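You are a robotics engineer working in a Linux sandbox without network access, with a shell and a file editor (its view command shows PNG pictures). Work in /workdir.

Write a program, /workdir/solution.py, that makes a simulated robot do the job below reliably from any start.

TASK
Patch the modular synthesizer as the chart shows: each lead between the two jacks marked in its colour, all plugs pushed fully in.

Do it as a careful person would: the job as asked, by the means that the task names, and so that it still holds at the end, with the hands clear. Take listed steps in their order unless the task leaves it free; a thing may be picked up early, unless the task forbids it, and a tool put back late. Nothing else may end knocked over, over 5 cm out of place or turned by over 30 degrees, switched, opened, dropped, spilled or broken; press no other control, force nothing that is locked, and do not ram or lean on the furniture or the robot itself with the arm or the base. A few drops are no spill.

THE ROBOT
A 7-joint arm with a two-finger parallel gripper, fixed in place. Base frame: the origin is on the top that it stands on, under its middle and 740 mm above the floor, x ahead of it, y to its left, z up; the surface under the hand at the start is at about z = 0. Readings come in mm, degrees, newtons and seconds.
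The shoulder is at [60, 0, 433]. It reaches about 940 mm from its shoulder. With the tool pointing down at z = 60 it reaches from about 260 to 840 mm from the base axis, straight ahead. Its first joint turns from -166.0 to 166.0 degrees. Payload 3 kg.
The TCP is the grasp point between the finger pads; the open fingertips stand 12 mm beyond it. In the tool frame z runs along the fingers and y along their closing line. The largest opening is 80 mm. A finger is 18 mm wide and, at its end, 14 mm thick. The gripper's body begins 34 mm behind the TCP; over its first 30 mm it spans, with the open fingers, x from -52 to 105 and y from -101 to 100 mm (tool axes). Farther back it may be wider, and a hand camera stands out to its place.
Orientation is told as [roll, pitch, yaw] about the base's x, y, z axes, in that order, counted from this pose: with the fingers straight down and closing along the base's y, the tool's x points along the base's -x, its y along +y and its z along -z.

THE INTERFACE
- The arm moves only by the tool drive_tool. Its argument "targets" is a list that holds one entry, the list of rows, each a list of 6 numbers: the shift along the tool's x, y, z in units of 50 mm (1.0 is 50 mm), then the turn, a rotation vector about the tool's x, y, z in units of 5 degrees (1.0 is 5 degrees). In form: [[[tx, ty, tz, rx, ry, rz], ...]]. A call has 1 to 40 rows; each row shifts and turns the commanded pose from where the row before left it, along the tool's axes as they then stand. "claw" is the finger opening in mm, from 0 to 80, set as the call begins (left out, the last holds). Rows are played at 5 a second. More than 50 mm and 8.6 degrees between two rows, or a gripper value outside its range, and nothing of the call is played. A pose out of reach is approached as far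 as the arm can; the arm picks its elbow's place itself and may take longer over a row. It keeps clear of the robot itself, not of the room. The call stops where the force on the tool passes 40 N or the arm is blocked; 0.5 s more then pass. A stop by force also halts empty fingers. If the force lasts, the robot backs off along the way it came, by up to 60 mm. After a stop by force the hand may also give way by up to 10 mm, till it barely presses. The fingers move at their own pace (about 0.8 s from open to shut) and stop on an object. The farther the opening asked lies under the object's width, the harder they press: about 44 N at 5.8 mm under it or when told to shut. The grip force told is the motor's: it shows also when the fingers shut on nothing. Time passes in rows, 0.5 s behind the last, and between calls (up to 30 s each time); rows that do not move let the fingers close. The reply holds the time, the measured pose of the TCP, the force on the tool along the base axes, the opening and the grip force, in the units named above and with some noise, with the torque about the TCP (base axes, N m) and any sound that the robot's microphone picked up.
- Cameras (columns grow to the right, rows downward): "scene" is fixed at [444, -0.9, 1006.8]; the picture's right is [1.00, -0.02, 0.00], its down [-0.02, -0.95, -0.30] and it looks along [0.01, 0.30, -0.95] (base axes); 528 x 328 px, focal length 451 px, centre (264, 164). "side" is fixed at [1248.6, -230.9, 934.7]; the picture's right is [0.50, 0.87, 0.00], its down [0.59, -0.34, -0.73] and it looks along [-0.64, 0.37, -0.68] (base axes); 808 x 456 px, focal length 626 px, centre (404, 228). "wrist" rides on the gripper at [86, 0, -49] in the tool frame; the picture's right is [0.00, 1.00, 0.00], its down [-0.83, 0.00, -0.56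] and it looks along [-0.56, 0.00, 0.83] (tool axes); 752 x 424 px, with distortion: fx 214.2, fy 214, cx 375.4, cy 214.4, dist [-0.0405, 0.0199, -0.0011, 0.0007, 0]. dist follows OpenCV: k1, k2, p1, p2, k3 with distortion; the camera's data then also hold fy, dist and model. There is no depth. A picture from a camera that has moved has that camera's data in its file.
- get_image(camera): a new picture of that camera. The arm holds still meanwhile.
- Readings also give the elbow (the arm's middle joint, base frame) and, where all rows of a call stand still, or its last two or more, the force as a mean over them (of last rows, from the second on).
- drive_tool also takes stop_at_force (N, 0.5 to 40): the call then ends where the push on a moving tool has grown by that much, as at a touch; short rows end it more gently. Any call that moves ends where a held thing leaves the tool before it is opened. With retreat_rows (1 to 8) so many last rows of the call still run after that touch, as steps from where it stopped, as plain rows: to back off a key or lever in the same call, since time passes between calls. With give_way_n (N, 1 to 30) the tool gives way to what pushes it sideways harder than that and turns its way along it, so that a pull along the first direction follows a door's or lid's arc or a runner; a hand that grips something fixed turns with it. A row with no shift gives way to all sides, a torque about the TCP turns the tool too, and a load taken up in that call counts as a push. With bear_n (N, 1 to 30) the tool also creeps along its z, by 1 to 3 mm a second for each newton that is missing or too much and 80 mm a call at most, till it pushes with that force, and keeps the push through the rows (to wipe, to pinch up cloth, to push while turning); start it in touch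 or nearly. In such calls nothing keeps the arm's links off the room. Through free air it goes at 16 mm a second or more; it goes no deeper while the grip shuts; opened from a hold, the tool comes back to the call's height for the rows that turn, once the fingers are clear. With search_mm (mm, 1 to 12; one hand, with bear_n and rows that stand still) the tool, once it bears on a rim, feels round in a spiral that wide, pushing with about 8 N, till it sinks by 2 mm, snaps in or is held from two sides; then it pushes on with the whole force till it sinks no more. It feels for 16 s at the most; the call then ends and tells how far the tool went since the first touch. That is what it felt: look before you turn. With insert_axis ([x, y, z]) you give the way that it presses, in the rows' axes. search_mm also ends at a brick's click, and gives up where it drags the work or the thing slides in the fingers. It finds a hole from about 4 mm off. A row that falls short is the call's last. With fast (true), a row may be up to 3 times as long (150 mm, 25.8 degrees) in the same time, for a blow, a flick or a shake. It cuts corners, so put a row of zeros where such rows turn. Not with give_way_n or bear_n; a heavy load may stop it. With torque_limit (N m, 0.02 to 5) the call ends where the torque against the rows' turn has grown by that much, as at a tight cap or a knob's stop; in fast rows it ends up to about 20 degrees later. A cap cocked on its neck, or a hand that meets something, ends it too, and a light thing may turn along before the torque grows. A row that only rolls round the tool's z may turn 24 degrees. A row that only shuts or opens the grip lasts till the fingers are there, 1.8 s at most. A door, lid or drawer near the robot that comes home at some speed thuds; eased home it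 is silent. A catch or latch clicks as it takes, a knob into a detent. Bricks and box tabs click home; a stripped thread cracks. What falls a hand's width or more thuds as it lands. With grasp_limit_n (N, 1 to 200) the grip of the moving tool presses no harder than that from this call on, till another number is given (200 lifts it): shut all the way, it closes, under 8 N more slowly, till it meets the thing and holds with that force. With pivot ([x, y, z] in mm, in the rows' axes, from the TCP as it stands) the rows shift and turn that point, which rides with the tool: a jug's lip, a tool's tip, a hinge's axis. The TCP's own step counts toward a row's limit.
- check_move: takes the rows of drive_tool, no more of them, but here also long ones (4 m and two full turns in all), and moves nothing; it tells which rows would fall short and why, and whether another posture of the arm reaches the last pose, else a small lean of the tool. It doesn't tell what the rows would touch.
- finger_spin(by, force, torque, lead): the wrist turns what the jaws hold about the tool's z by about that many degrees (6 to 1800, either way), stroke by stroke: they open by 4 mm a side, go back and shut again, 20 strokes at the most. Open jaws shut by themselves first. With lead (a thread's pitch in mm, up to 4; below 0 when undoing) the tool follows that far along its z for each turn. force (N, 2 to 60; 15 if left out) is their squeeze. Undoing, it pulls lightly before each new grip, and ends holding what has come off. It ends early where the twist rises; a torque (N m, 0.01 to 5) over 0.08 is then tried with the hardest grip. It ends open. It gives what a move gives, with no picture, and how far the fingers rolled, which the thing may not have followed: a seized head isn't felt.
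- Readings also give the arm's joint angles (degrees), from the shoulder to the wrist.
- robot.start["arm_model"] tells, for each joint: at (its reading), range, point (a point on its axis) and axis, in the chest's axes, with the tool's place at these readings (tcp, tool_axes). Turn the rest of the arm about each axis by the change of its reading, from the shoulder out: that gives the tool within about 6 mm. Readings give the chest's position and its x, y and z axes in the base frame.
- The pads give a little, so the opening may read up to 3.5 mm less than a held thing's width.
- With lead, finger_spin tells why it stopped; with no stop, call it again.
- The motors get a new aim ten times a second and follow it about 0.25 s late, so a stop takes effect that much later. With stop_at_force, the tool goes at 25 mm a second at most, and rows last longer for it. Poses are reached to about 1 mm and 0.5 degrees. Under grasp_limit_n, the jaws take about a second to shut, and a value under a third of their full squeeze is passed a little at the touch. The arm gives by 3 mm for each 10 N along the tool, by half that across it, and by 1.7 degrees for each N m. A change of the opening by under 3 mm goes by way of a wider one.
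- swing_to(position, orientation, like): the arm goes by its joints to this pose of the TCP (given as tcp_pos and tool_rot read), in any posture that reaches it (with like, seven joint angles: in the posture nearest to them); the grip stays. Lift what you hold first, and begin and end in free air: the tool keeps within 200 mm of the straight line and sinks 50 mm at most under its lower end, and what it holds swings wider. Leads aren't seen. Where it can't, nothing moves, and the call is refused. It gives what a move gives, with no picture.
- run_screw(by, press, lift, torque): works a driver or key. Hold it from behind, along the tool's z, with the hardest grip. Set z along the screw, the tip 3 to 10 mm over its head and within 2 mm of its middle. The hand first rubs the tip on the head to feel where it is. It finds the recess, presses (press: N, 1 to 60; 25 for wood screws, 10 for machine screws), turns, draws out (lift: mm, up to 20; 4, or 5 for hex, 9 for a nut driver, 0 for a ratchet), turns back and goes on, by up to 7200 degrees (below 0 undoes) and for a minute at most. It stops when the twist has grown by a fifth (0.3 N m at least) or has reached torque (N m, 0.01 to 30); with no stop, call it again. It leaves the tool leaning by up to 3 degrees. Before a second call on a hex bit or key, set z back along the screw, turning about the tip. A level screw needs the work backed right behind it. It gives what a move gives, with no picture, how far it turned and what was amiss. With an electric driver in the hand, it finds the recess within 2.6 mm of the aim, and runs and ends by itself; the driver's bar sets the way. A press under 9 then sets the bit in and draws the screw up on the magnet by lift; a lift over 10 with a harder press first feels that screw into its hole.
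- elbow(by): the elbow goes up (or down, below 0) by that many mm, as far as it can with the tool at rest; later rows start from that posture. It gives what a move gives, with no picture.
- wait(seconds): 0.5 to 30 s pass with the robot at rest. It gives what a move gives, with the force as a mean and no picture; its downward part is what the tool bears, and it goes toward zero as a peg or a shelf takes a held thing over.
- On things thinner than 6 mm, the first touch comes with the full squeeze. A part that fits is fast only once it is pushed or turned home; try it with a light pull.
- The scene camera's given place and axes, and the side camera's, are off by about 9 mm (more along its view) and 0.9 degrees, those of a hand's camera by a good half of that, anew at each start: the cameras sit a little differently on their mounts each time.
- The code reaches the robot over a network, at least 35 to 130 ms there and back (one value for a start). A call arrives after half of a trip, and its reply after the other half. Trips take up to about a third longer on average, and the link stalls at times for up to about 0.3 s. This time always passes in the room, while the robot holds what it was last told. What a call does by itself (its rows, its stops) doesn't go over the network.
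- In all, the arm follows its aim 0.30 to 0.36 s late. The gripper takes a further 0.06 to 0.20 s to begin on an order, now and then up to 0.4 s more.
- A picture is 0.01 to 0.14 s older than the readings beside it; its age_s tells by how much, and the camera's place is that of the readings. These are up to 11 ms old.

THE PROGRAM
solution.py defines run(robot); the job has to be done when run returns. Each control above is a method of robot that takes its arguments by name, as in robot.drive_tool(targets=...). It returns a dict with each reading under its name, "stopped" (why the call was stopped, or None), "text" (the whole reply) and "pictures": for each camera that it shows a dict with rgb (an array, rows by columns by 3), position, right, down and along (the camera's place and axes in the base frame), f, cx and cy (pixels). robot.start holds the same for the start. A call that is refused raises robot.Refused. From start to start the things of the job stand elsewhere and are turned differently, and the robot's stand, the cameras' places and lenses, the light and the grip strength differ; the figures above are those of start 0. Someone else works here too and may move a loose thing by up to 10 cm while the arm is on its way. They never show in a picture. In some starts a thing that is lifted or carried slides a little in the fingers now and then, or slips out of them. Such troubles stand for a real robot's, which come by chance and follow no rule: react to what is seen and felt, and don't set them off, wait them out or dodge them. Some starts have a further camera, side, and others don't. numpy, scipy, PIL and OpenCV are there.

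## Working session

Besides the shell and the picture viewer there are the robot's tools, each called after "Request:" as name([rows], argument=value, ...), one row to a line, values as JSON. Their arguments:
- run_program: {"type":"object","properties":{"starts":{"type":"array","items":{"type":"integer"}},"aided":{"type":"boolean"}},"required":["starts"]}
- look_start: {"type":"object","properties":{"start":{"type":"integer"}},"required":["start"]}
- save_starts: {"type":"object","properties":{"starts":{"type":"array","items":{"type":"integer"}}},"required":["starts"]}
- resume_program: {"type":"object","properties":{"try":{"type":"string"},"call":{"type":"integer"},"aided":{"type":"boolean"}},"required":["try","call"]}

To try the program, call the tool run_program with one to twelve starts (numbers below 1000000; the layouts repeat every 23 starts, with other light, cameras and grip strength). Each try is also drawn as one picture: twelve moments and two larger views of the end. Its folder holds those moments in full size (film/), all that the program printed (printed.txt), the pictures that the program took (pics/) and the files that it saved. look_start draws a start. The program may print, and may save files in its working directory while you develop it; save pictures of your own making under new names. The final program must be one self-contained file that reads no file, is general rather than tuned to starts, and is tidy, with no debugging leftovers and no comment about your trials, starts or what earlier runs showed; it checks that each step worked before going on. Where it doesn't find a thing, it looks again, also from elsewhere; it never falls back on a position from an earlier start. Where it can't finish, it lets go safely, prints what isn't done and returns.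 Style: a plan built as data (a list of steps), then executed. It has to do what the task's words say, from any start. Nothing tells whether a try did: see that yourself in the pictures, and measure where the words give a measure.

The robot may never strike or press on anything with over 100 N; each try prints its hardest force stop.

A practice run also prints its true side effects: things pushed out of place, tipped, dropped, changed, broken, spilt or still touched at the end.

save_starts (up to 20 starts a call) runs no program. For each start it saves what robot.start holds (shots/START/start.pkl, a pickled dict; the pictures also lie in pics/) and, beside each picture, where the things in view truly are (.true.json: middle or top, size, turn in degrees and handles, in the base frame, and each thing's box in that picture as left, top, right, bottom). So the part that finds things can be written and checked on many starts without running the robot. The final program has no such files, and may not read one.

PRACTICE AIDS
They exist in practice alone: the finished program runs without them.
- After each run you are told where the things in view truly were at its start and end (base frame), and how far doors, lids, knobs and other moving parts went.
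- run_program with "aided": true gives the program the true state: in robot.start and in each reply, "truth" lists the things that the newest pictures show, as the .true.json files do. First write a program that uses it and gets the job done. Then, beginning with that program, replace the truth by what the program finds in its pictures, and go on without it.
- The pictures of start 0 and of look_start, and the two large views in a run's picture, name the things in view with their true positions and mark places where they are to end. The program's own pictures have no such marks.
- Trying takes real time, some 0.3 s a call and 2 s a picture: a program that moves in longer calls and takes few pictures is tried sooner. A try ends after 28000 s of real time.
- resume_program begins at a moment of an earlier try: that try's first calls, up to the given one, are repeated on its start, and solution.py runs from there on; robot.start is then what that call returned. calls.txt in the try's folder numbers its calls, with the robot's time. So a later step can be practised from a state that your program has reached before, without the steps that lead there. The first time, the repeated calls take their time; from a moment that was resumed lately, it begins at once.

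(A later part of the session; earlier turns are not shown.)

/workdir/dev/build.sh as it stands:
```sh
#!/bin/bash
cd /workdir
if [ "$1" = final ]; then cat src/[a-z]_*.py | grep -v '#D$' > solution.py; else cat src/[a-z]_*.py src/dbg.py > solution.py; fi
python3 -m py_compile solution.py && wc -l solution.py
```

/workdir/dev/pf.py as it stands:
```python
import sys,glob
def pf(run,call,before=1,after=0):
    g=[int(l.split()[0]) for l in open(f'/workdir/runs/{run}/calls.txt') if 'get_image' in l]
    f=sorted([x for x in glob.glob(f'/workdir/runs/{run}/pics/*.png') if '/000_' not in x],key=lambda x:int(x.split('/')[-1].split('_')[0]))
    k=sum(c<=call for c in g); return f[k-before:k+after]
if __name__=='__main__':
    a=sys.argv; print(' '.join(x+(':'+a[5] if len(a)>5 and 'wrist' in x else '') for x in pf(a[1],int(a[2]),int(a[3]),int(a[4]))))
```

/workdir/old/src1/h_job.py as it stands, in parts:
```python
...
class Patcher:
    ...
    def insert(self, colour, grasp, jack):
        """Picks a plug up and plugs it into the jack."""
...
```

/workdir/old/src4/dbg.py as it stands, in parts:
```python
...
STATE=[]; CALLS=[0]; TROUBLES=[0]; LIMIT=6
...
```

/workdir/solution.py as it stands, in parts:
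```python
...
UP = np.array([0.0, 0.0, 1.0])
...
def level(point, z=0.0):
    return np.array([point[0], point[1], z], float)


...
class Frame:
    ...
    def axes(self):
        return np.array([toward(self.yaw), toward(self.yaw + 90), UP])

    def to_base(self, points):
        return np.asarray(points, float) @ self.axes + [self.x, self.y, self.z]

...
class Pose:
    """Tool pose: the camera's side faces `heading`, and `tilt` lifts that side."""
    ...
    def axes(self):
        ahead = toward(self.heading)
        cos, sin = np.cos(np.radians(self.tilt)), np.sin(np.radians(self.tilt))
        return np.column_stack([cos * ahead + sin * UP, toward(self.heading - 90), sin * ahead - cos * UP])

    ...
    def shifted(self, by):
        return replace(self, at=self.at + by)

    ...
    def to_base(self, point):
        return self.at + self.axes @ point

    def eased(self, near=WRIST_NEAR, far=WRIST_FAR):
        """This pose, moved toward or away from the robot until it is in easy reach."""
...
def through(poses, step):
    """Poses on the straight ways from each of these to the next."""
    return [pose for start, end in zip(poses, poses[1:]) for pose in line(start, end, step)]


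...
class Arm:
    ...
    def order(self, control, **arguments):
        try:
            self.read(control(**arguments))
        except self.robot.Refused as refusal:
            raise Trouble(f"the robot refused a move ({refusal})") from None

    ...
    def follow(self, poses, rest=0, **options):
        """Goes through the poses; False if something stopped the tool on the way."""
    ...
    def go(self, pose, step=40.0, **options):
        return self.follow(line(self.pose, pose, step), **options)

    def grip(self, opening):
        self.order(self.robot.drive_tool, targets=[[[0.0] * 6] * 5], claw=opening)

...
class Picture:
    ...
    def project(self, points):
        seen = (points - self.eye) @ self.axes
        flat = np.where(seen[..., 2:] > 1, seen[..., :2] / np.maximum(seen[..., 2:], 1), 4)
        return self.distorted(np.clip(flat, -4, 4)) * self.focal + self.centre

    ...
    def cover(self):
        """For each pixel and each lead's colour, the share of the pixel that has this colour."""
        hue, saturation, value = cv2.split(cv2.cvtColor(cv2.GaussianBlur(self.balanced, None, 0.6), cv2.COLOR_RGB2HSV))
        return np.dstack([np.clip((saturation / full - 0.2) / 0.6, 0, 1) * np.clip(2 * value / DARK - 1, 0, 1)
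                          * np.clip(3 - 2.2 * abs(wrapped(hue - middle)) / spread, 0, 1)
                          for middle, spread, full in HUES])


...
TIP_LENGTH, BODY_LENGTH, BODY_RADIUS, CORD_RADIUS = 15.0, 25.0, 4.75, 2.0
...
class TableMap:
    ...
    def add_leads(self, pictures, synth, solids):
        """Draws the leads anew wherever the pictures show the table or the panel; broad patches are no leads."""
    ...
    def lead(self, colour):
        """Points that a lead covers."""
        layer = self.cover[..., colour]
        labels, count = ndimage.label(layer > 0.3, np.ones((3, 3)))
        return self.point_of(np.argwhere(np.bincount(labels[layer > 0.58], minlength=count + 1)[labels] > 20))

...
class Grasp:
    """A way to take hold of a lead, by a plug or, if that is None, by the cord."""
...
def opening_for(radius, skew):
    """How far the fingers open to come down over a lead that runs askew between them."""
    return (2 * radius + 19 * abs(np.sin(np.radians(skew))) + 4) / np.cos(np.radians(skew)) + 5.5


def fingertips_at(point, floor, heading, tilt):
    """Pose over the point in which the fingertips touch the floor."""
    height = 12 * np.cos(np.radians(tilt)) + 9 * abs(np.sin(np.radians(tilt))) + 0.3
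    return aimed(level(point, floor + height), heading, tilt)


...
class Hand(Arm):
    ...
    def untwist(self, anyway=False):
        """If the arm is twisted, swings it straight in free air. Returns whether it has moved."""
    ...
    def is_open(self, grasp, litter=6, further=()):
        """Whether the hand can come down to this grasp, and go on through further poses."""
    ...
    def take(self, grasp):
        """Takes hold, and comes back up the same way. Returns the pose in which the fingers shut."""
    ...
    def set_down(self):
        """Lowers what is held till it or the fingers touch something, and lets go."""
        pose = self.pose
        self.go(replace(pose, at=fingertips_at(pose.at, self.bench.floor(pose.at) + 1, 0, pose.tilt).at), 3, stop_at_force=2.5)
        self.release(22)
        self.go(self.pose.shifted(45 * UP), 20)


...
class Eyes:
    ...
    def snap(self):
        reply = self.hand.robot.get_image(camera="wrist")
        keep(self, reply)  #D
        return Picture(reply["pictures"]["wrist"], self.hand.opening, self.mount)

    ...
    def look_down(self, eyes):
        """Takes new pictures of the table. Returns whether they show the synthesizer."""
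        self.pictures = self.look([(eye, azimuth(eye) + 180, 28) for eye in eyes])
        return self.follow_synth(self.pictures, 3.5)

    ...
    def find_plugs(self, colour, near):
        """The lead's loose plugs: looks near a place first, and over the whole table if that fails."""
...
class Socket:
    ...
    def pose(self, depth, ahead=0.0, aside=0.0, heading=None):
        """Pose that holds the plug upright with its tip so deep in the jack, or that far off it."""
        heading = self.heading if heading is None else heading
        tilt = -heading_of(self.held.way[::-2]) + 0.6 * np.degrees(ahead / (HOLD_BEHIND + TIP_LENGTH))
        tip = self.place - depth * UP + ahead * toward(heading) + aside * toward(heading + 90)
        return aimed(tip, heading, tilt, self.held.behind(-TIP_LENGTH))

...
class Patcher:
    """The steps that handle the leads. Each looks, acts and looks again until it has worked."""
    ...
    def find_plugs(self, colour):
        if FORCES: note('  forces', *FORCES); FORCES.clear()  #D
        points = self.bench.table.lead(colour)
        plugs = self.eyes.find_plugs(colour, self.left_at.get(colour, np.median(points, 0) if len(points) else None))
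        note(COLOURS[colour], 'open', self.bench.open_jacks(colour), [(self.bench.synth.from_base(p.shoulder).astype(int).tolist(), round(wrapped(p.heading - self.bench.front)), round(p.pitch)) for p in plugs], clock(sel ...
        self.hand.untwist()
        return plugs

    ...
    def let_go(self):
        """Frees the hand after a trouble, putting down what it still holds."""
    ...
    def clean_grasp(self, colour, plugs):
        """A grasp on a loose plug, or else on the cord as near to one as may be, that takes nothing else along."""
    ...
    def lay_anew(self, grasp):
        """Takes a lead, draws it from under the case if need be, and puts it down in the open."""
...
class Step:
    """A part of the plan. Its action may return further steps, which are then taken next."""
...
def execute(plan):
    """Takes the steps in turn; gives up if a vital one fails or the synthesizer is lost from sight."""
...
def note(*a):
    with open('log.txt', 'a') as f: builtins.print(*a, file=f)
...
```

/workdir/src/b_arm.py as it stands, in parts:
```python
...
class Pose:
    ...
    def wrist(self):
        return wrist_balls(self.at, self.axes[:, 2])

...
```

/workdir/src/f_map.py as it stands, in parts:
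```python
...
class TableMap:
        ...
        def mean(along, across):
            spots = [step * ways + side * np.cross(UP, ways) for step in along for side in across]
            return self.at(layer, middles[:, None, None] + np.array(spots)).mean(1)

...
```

View /workdir/v/a.png

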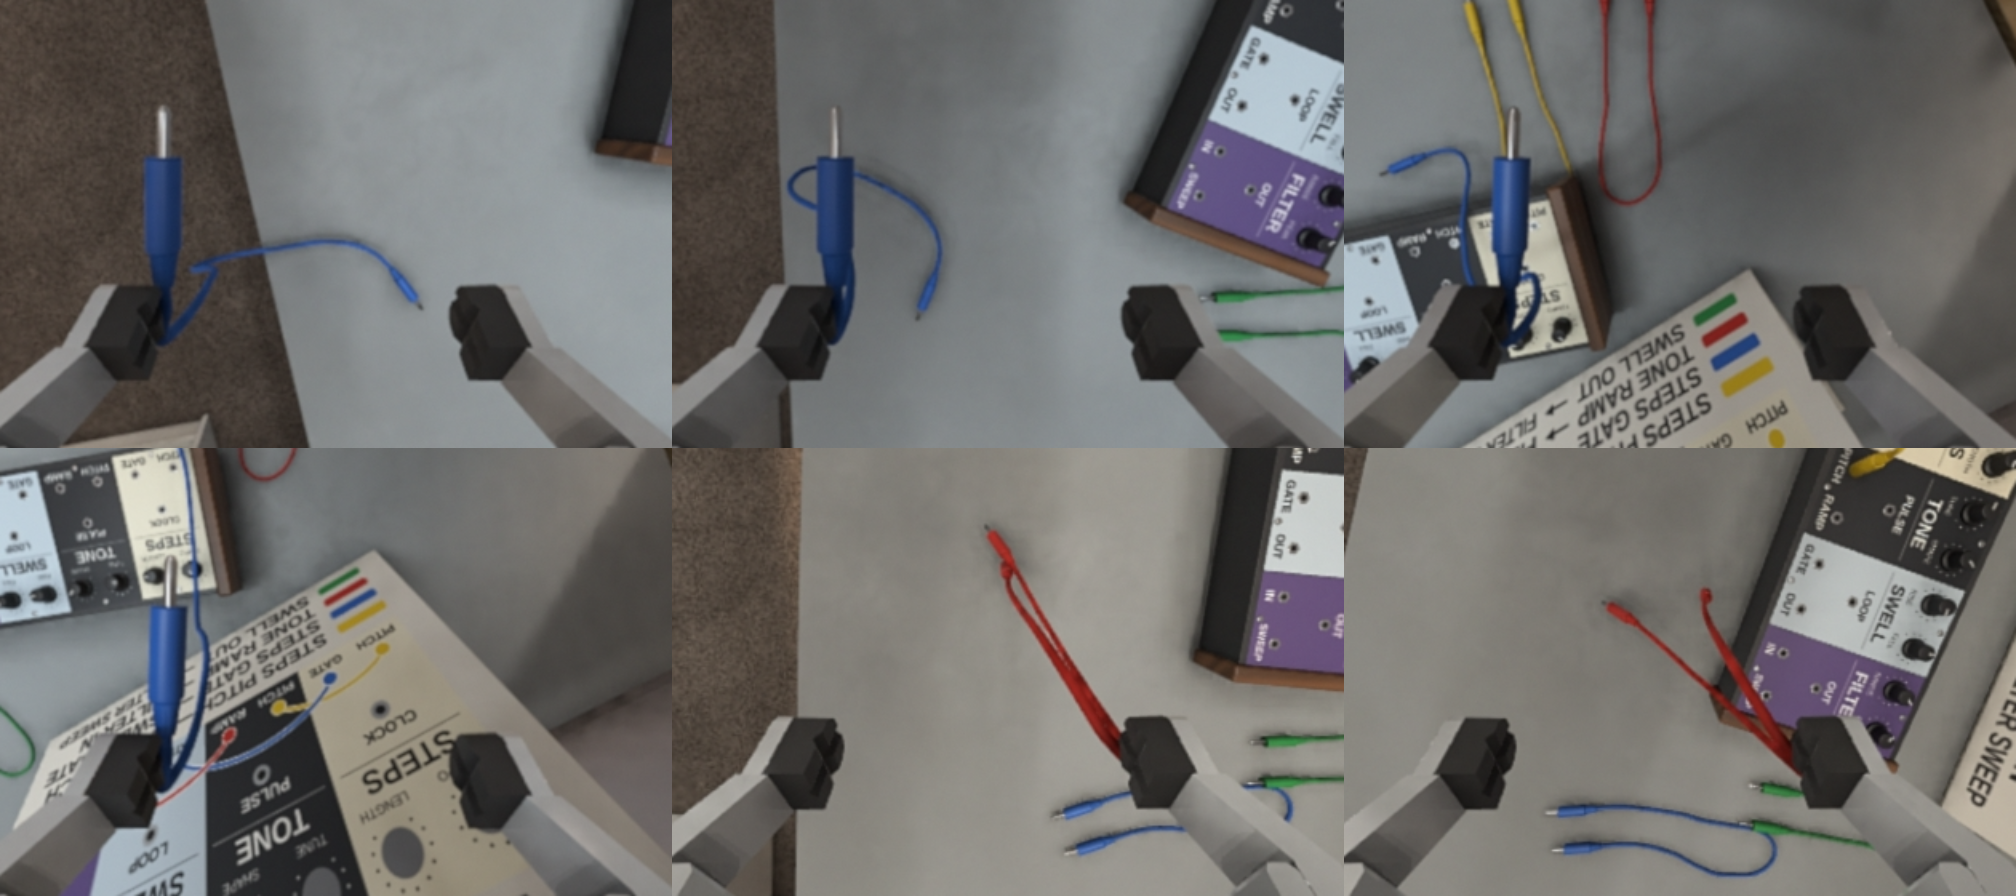

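```bash
cd /workdir && python3 - <<'E'
import sys; sys.path.insert(0,'dev')
from pf import pf
import cv2,numpy as np,glob
def g(im): return (255*(im/255.)**0.45).astype(np.uint8)
fs=sorted(glob.glob('runs/038_start13/pics/*wrist.png'))
a=np.mean([cv2.imread(f).astype(float) for f in fs[1:12]],0)
b=np.mean([cv2.imread(f).astype(float) for f in pf('038_start13',113,4,0)],0)
ims=[cv2.resize(g(x[y0:y0+100,x0:x0+100]),None,fx=6,fy=6,interpolation=cv2.INTER_CUBIC) for x,x0,y0 in ((a,215,275),(a,440,275),(b,215,275))]
cv2.imwrite('v/a.png',np.hstack(ims))
E
grep -h -A1 "grasp .* cord" runs/0{2[5-9],3[0-9]}_*/log.txt | grep -v '^--' | paste - - | awk '{for(i=1;i<=NF;i++){if($i=="tilt")t=$(i+1); if($i=="width")w=$(i+1)}; print t":"w; w="-"}' | sort -n | tr '\n' ' '
```

```text
-22:1.4 -22:1.4 0:- 0:- 0:0.0 0:0.0 0:0.2 0:0.2 0:0.4 0:1.9 0:2.0 0:2.1 0:2.1 0:2.2 0:2.3 0:2.4 0:2.4 0:2.9 0:2.9 0:3.4 18:1.1 18:1.9 18:2.5 18:2.6 18:2.6 35:- 35:- 35:0.0 35:0.0 35:0.0 35:0.1 35:0.6 35:0.6 35:1.5 35:1.8 35:2.1 35:2.1 35:2.1 35:2.1 35:2.2 35:2.2 35:2.4 35:2.7 35:2.8 46:0.0 46:0.0 46:0.0 46:0.4 46:1.0 46:1.2 46:1.4 46:1.5 46:1.5 46:1.8 46:2.4 46:2.5 46:2.6 46:2.8 46:3.2 
```

View /workdir/v/a.png

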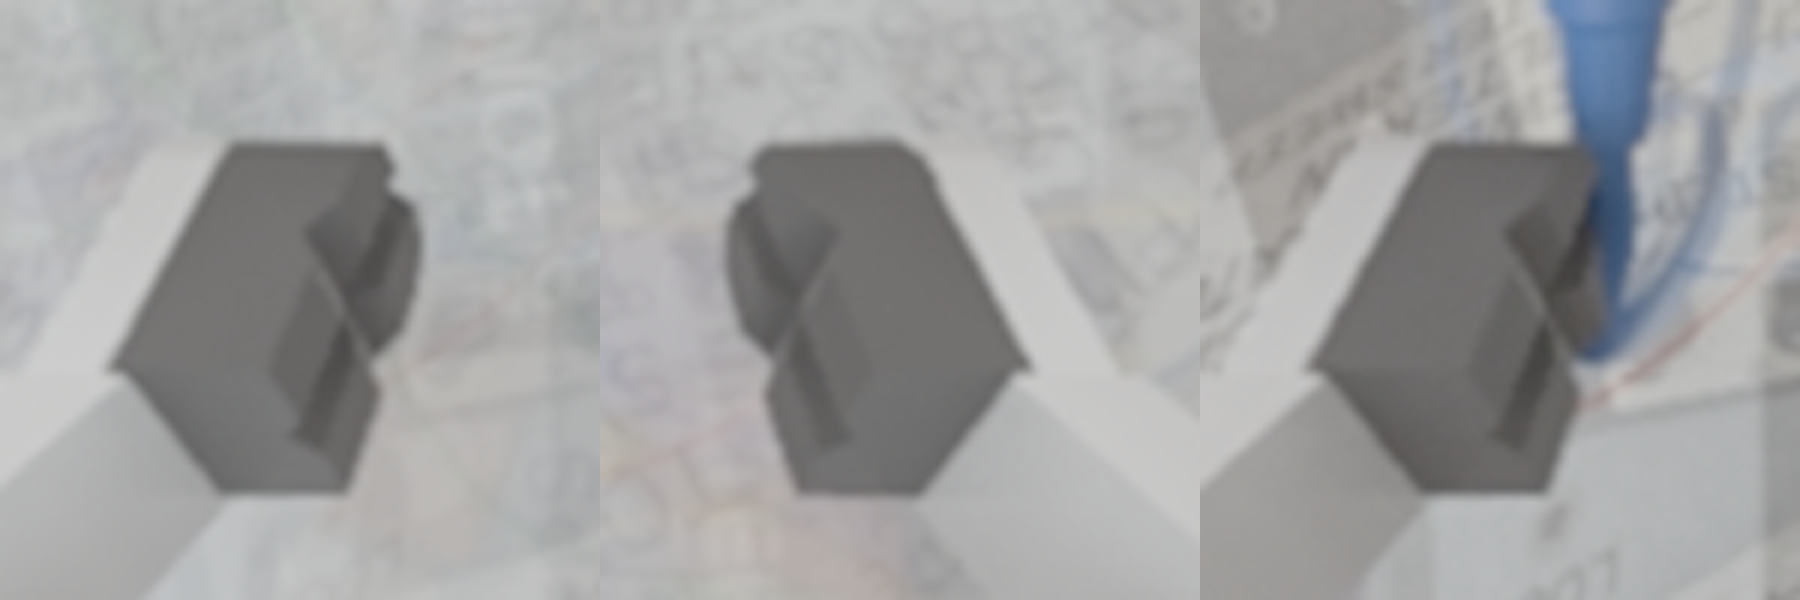

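```bash
cd /workdir && dev/build.sh; cat > dev/exp5.py <<'E'

def clings(hand, picture):
    out = []
    for side in (-1, 1):
        spots = np.array([hand.pose.to_base((x, side * (hand.opening / 2 - 2.5), z)) for x in range(-9, 10, 3) for z in range(-3, 13, 3)])
        px = np.rint(picture.project(spots)).astype(int)
        out.append((picture.cover[px[:, 1], px[:, 0]] > 0.4).sum(0).max())
    return max(out)

def _run(robot):
    patcher = Patcher(robot); STATE.append(patcher); eyes = patcher.eyes; b = patcher.bench; hand = patcher.hand
    rng = np.random.default_rng(int(abs(hand.pose.at[0]) * 10))
    def stuck():
        at = hand.pose
        n = []
        for d in (0, 30):
            hand.go(Pose(level(at.at, 130) + d * at.axes[:, 1], at.heading, 0), claw=80, rest=4); n.append(clings(hand, eyes.snap()))
            if n[0] < 3: break
        hand.go(Pose(level(at.at, 130), at.heading, 0)) if len(n) > 1 else None
        note('   cling', n)
        return min(n) >= 3
    def cycles():
        c = 1
        patcher.lay_anew(patcher.clean_grasp(c, patcher.find_plugs(c)))
        for k in range(36):
            try:
                patcher.left_at.pop(c, None)
                near = np.median(b.table.lead(c), 0)
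                eyes.look_down([level(near, 300)]); b.table.cover[..., c] = 0; b.table.add_leads(eyes.pictures, b.synth, b.solids)
                hand.untwist()
                cord = b.table.cord(c); g = None
                for i in rng.permutation(len(cord)):
                    point, heading = cord[i]; skew = rng.choice([0, 20, -20]); tilt = rng.choice([35, 35, 46, 18])
                    for turn in (0, 180):
                        cand = Grasp(c, fingertips_at(point, 0, heading + skew + turn, tilt), opening_for(CORD_RADIUS, skew), heading)
                        if hand.is_open(cand): g = cand; break
                    if g: break
                if not g: note('none'); return
                hand.take(g); w0 = hand.opening
                hand.go(Pose(level(g.pose.at, 170), g.pose.heading, 0).eased(), 25, rest=10); w1 = hand.opening
                hand.go(Pose(level(g.pose.at, 30), g.pose.heading, 0), 25)
                hand.set_down()
                s = stuck(); note('CYCLE', k, tilt, skew, w0, w1, 'STUCK' * int(s))
                if s:
                    low = Pose(level(hand.pose.at, 45), hand.pose.heading, 0)
                    def shake():
                        hand.order(robot.drive_tool, targets=[[[0, 2.0 * v, 0, 0, 0, 0] for v in (0.5, 0, -1, 0, 1, 0, -1, 0, 0.5, 0)]], fast=True)
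                    def wipe():
                        hand.go(low.shifted(-36 * UP), 2, stop_at_force=3)
                        p = hand.pose.shifted(0.5 * UP)
                        hand.follow(through([p, p.shifted(30 * p.axes[:, 1]), p.shifted(-30 * p.axes[:, 1]), p], 10), stop_at_force=12)
                    def clap():
                        hand.grip(0); note('   w', hand.opening); hand.grip(80)
                    for remedy in (shake, wipe, clap, shake, clap, shake):
                        hand.go(low, 20); remedy(); s = stuck(); note('  REMEDY', remedy.__name__, 'still' if s else 'FREE')
                        if not s: break
                    if s: return
            except Trouble as t:
                note('T', t); patcher.let_go()
    execute([Step("a", eyes.find_synth), Step("b", eyes.find_chart), Step("c", eyes.calibrate), Step("d", eyes.read_chart), Step("s", eyes.survey), Step("cy", cycles)])
E
cat dev/exp5.py >> solution.py
```

```text
2155 solution.py
```

Request:
run_program(starts=[107,13,8,12], aided=true)

```text
start 107: the program ran to its end; ended at 782 s after 406 calls; force stops 0; side effects: none; picture: runs/039_start107/film.png
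truly, at the start (base frame, mm): yellow patch lead middle [288.0, 220.0, 2.0]; yellow plug middle [317.0, 107.0, 5.0], turned -156.0 degrees; yellow plug middle [353.0, 123.0, 5.0], turned -156.0 degrees; blue patch lead middle [737.0, 265.0, 2.0]; blue plug middle [743.0, 145.0, 5.0], turned -156.0 degrees; blue plug middle [779.0, 162.0, 5.0], turned -156.0 degrees; red patch lead middle [205.0, 274.0, 2.0]; red plug middle [185.0, 158.0, 5.0], turned -180.0 degrees; red plug middle [225.0, 159.0, 5.0], turned -180.0 degrees; green patch lead middle [669.0, 438.0, 2.0]; green plug middle [661.0, 320.0, 5.0], turned -173.0 degrees; green plug middle [700.0, 326.0, 5.0], turned -173.0 degrees
truly, at the end (base frame, mm): yellow patch lead middle [288.0, 220.0, 2.0]; yellow plug middle [317.0, 107.0, 5.0], turned -156.0 degrees; yellow plug middle [353.0, 123.0, 5.0], turned -156.0 degrees; blue patch lead middle [734.0, 127.0, 35.0]; blue plug middle [738.0, 101.0, 6.0], turned -124.0 degrees; blue plug middle [782.0, 103.0, 5.0], turned -64.0 degrees; red patch lead middle [205.0, 274.0, 2.0]; red plug middle [185.0, 158.0, 5.0], turned -180.0 degrees; red plug middle [225.0, 159.0, 5.0], turned -180.0 degrees; green patch lead middle [669.0, 438.0, 2.0]; green plug middle [661.0, 320.0, 5.0], turned -173.0 degrees; green plug middle [700.0, 325.0, 5.0], turned -173.0 degrees; orange block middle [910.0, 212.0, 30.0], turned 5.0 degrees; teal block middle [910.0, 302.0, 45.0], turned -1.0 degrees; cream block middle [990.0, 202.0, 15.0], turned -5.0 degrees; orange block middle [990.0, 292.0, 30.0], turned -7.0 degrees

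start 13: the program ran to its end; ended at 574 s after 316 calls; force stops 0; side effects: patch blue a on the floor; patch blue b on the floor; picture: runs/039_start13/film.png
truly, at the start (base frame, mm): yellow patch lead middle [376.0, -51.0, 2.0]; yellow plug middle [264.0, -84.0, 5.0], turned 116.0 degrees; yellow plug middle [281.0, -120.0, 5.0], turned 116.0 degrees; blue patch lead middle [672.0, -330.0, 2.0]; blue plug middle [567.0, -384.0, 5.0], turned 153.0 degrees; blue plug middle [603.0, -402.0, 5.0], turned 153.0 degrees; red patch lead middle [338.0, 37.0, 2.0]; red plug middle [221.0, 30.0, 5.0], turned 103.0 degrees; red plug middle [230.0, -9.0, 5.0], turned 103.0 degrees; green patch lead middle [760.0, -189.0, 2.0]; green plug middle [669.0, -263.0, 5.0], turned 139.0 degrees; green plug middle [699.0, -289.0, 5.0], turned 139.0 degrees; patch chart middle [676.0, 110.0, 133.0], turned -43.0 degrees; modular synthesizer middle [535.0, -106.0, 34.0], turned -64.0 degrees
truly, at the end (base frame, mm): yellow patch lead middle [376.0, -51.0, 2.0]; yellow plug middle [264.0, -84.0, 5.0], turned 116.0 degrees; yellow plug middle [281.0, -120.0, 5.0], turned 116.0 degrees; blue patch lead middle [371.0, -453.0, -718.0]; blue plug middle [341.0, -409.0, -733.0], turned 105.0 degrees; blue plug middle [306.0, -532.0, -735.0], turned -176.0 degrees; red patch lead middle [338.0, 37.0, 2.0]; red plug middle [221.0, 30.0, 5.0], turned 103.0 degrees; red plug middle [230.0, -9.0, 5.0], turned 103.0 degrees; green patch lead middle [760.0, -189.0, 2.0]; green plug middle [669.0, -263.0, 5.0], turned 139.0 degrees; green plug middle [699.0, -289.0, 5.0], turned 139.0 degrees

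start 8: the program ran to its end; ended at 470 s after 263 calls; force stops 0; side effects: patch blue a on the floor; patch blue b on the floor; picture: runs/039_start8/film.png
truly, at the start (base frame, mm): yellow patch lead middle [319.0, 217.0, 2.0]; yellow plug middle [283.0, 105.0, 5.0], turned 172.0 degrees; yellow plug middle [323.0, 100.0, 5.0], turned 172.0 degrees; blue patch lead middle [650.0, 196.0, 2.0]; blue plug middle [694.0, 87.0, 5.0], turned -148.0 degrees; blue plug middle [728.0, 108.0, 5.0], turned -148.0 degrees; red patch lead middle [154.0, 377.0, 2.0]; red plug middle [154.0, 273.0, 5.0], turned -165.0 degrees; red plug middle [192.0, 283.0, 5.0], turned -165.0 degrees; green patch lead middle [630.0, 326.0, 3.0]; green plug middle [650.0, 209.0, 5.0], turned -163.0 degrees; green plug middle [694.0, 228.0, 5.0], turned -157.0 degrees; patch chart middle [319.0, 528.0, 133.0], turned 1.0 degrees; modular synthesizer middle [449.0, 259.0, 34.0], turned -9.0 degrees
truly, at the end (base frame, mm): yellow patch lead middle [319.0, 217.0, 2.0]; yellow plug middle [283.0, 105.0, 5.0], turned 172.0 degrees; yellow plug middle [323.0, 100.0, 5.0], turned 172.0 degrees; blue patch lead middle [735.0, -197.0, -722.0]; blue plug middle [722.0, -83.0, -735.0], turned 26.0 degrees; blue plug middle [643.0, -172.0, -731.0], turned 100.0 degrees; red patch lead middle [154.0, 377.0, 2.0]; red plug middle [154.0, 273.0, 5.0], turned -165.0 degrees; red plug middle [192.0, 283.0, 5.0], turned -165.0 degrees; green patch lead middle [633.0, 323.0, 2.0]; green plug middle [669.0, 210.0, 5.0], turned -153.0 degrees; green plug middle [695.0, 228.0, 5.0], turned -158.0 degrees; orange block middle [910.0, 212.0, 30.0], turned 5.0 degrees; cream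 block middle [990.0, 202.0, 15.0], turned -5.0 degrees

start 12: the program ran to its end; ended at 1056 s after 553 calls; force stops 0; side effects: patch blue lead is still touched; picture: runs/039_start12/film.png
truly, at the start (base frame, mm): yellow patch lead middle [306.0, 242.0, 2.0]; yellow plug middle [293.0, 152.0, 5.0], turned 146.0 degrees; yellow plug middle [326.0, 130.0, 5.0], turned 146.0 degrees; blue patch lead middle [724.0, 359.0, 2.0]; blue plug middle [760.0, 247.0, 5.0], turned -153.0 degrees; blue plug middle [796.0, 266.0, 5.0], turned -153.0 degrees; red patch lead middle [138.0, 207.0, 2.0]; red plug middle [168.0, 93.0, 5.0], turned -155.0 degrees; red plug middle [204.0, 110.0, 5.0], turned -155.0 degrees; green patch lead middle [634.0, 255.0, 3.0]; green plug middle [607.0, 140.0, 5.0], turned 177.0 degrees; green plug middle [647.0, 138.0, 5.0], turned 177.0 degrees
truly, at the end (base frame, mm): yellow patch lead middle [305.0, 242.0, 2.0]; yellow plug middle [293.0, 152.0, 5.0], turned 146.0 degrees; yellow plug middle [326.0, 130.0, 5.0], turned 146.0 degrees; blue patch lead middle [655.0, 114.0, 74.0]; blue plug middle [686.0, 80.0, 6.0], turned 26.0 degrees; blue plug middle [618.0, 82.0, 12.0], turned -95.0 degrees; red patch lead middle [138.0, 207.0, 2.0]; red plug middle [168.0, 93.0, 5.0], turned -155.0 degrees; red plug middle [204.0, 110.0, 5.0], turned -155.0 degrees; green patch lead middle [609.0, 237.0, 5.0]; green plug middle [601.0, 143.0, 5.0], turned -173.0 degrees; green plug middle [645.0, 120.0, 5.0], turned -150.0 degrees; orange block middle [910.0, 212.0, 30.0], turned 5.0 degrees; modular synthesizer middle [452.0, 342.0, 34.0], turned 19.0 degrees; teal block middle [910.0, 302.0, 45.0], turned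 -1.0 degrees; cream block middle [990.0, 202.0, 15.0], turned -5.0 degrees
```

```bash
cd /workdir; for s in 107 13 8 12; do echo "--- $s"; grep -E "CYCLE|REMEDY|^T |cling|  w " runs/039_start$s/log.txt | sed 's/np.int64//g; s/CYCLE [0-9]* //; s/  *cling \[(0)\]//; s/  *cling //; s/T the fingers missed the lead/MISS/' | grep -v '^$' | cut -c1-50 | tr '\n' '|'; echo; done
```

```text
--- 107
46 20 2.3 1.9 |35 20 1.9 2.2 |18 20 2.7 2.7 |35 20 1.8 1.7 |46 20 1.8 1.8 |46 -20 1.6 1.6 |35 0 1.8 1.8 |35 0 2.5 2.5 |18 0 1.8 1.7 |MISS|MISS|[(1)]|46 -20 2.3 1.9 |35 -20 2.0 1.9 |18 -20 4.4 4.4 |35 0 2.2 2.1 |18 -20 1.9 1.9 |35 0 2.5 2.5 |35 0 2.4 2.4 |[(2)]|35 20 1.8 1.7 |18 0 2.2 2.2 |35 -20 1.9 1.9 |
--- 13
18 -20 2.7 2.7 |46 0 1.9 1.9 |[(1)]|18 -20 3.2 3.2 |18 20 2.7 2.7 |35 0 2.6 2.6 |35 0 2.7 2.7 |35 20 2.2 2.2 |18 -20 2.8 2.8 |46 -20 2.2 1.9 |35 0 3.1 3.1 |18 -20 5.3 5.3 |[(2)]|35 20 2.6 2.5 |46 20 2.4 2.4 |18 -20 2.9 2.8 |35 0 2.3 2.3 |
--- 8
18 0 2.2 2.2 |46 0 2.3 2.3 |18 20 2.3 2.3 |35 0 2.7 2.7 |35 0 1.9 1.9 |46 20 1.9 1.8 |18 20 2.2 2.2 |MISS|35 0 2.3 1.9 |18 20 2.8 2.8 |[(24), (0)]|18 20 1.8 1.8 |
--- 12
18 0 2.5 2.5 |18 0 2.1 2.0 |[(3), (0)]|35 20 0.9 0.9 |MISS|[(3), (2)]|35 20 2.4 2.4 |[(2)]|18 0 2.7 2.7 |MISS|[(1)]|35 0 2.7 2.7 |35 0 3.0 3.0 |[(7), (0)]|46 20 2.5 2.5 |MISS|35 20 2.0 1.7 |18 -20 2.0 2.0 |35 20 1.8 1.9 |35 20 5.3 5.3 |18 0 2.5 2.5 |18 -20 2.3 2.3 |35 -20 1.3 1.2 |35 0 1.9 1.8 |MISS|18 -20 1.4 1.9 |18 20 2.2 2.1 |35 0 1.8 1.8 |MISS|18 0 8.3 2.6 |T the arm fell short of a pose|[(15), (20)]|35 -20 2.9 2.9 STUCK|[(23), (18)]|  REMEDY shake still|[(21), (15)]|  REMEDY wipe still|   w 0.0|[(21), (22)]|  REMEDY clap still|[(11), (18)]|  REMEDY shake still|   w 2.0|[(17), (24)]|  REMEDY clap still|[(9), (15)]|  REMEDY shake still|
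```

```bash
cd /workdir && dev/build.sh
```

```text
2155 solution.py
```

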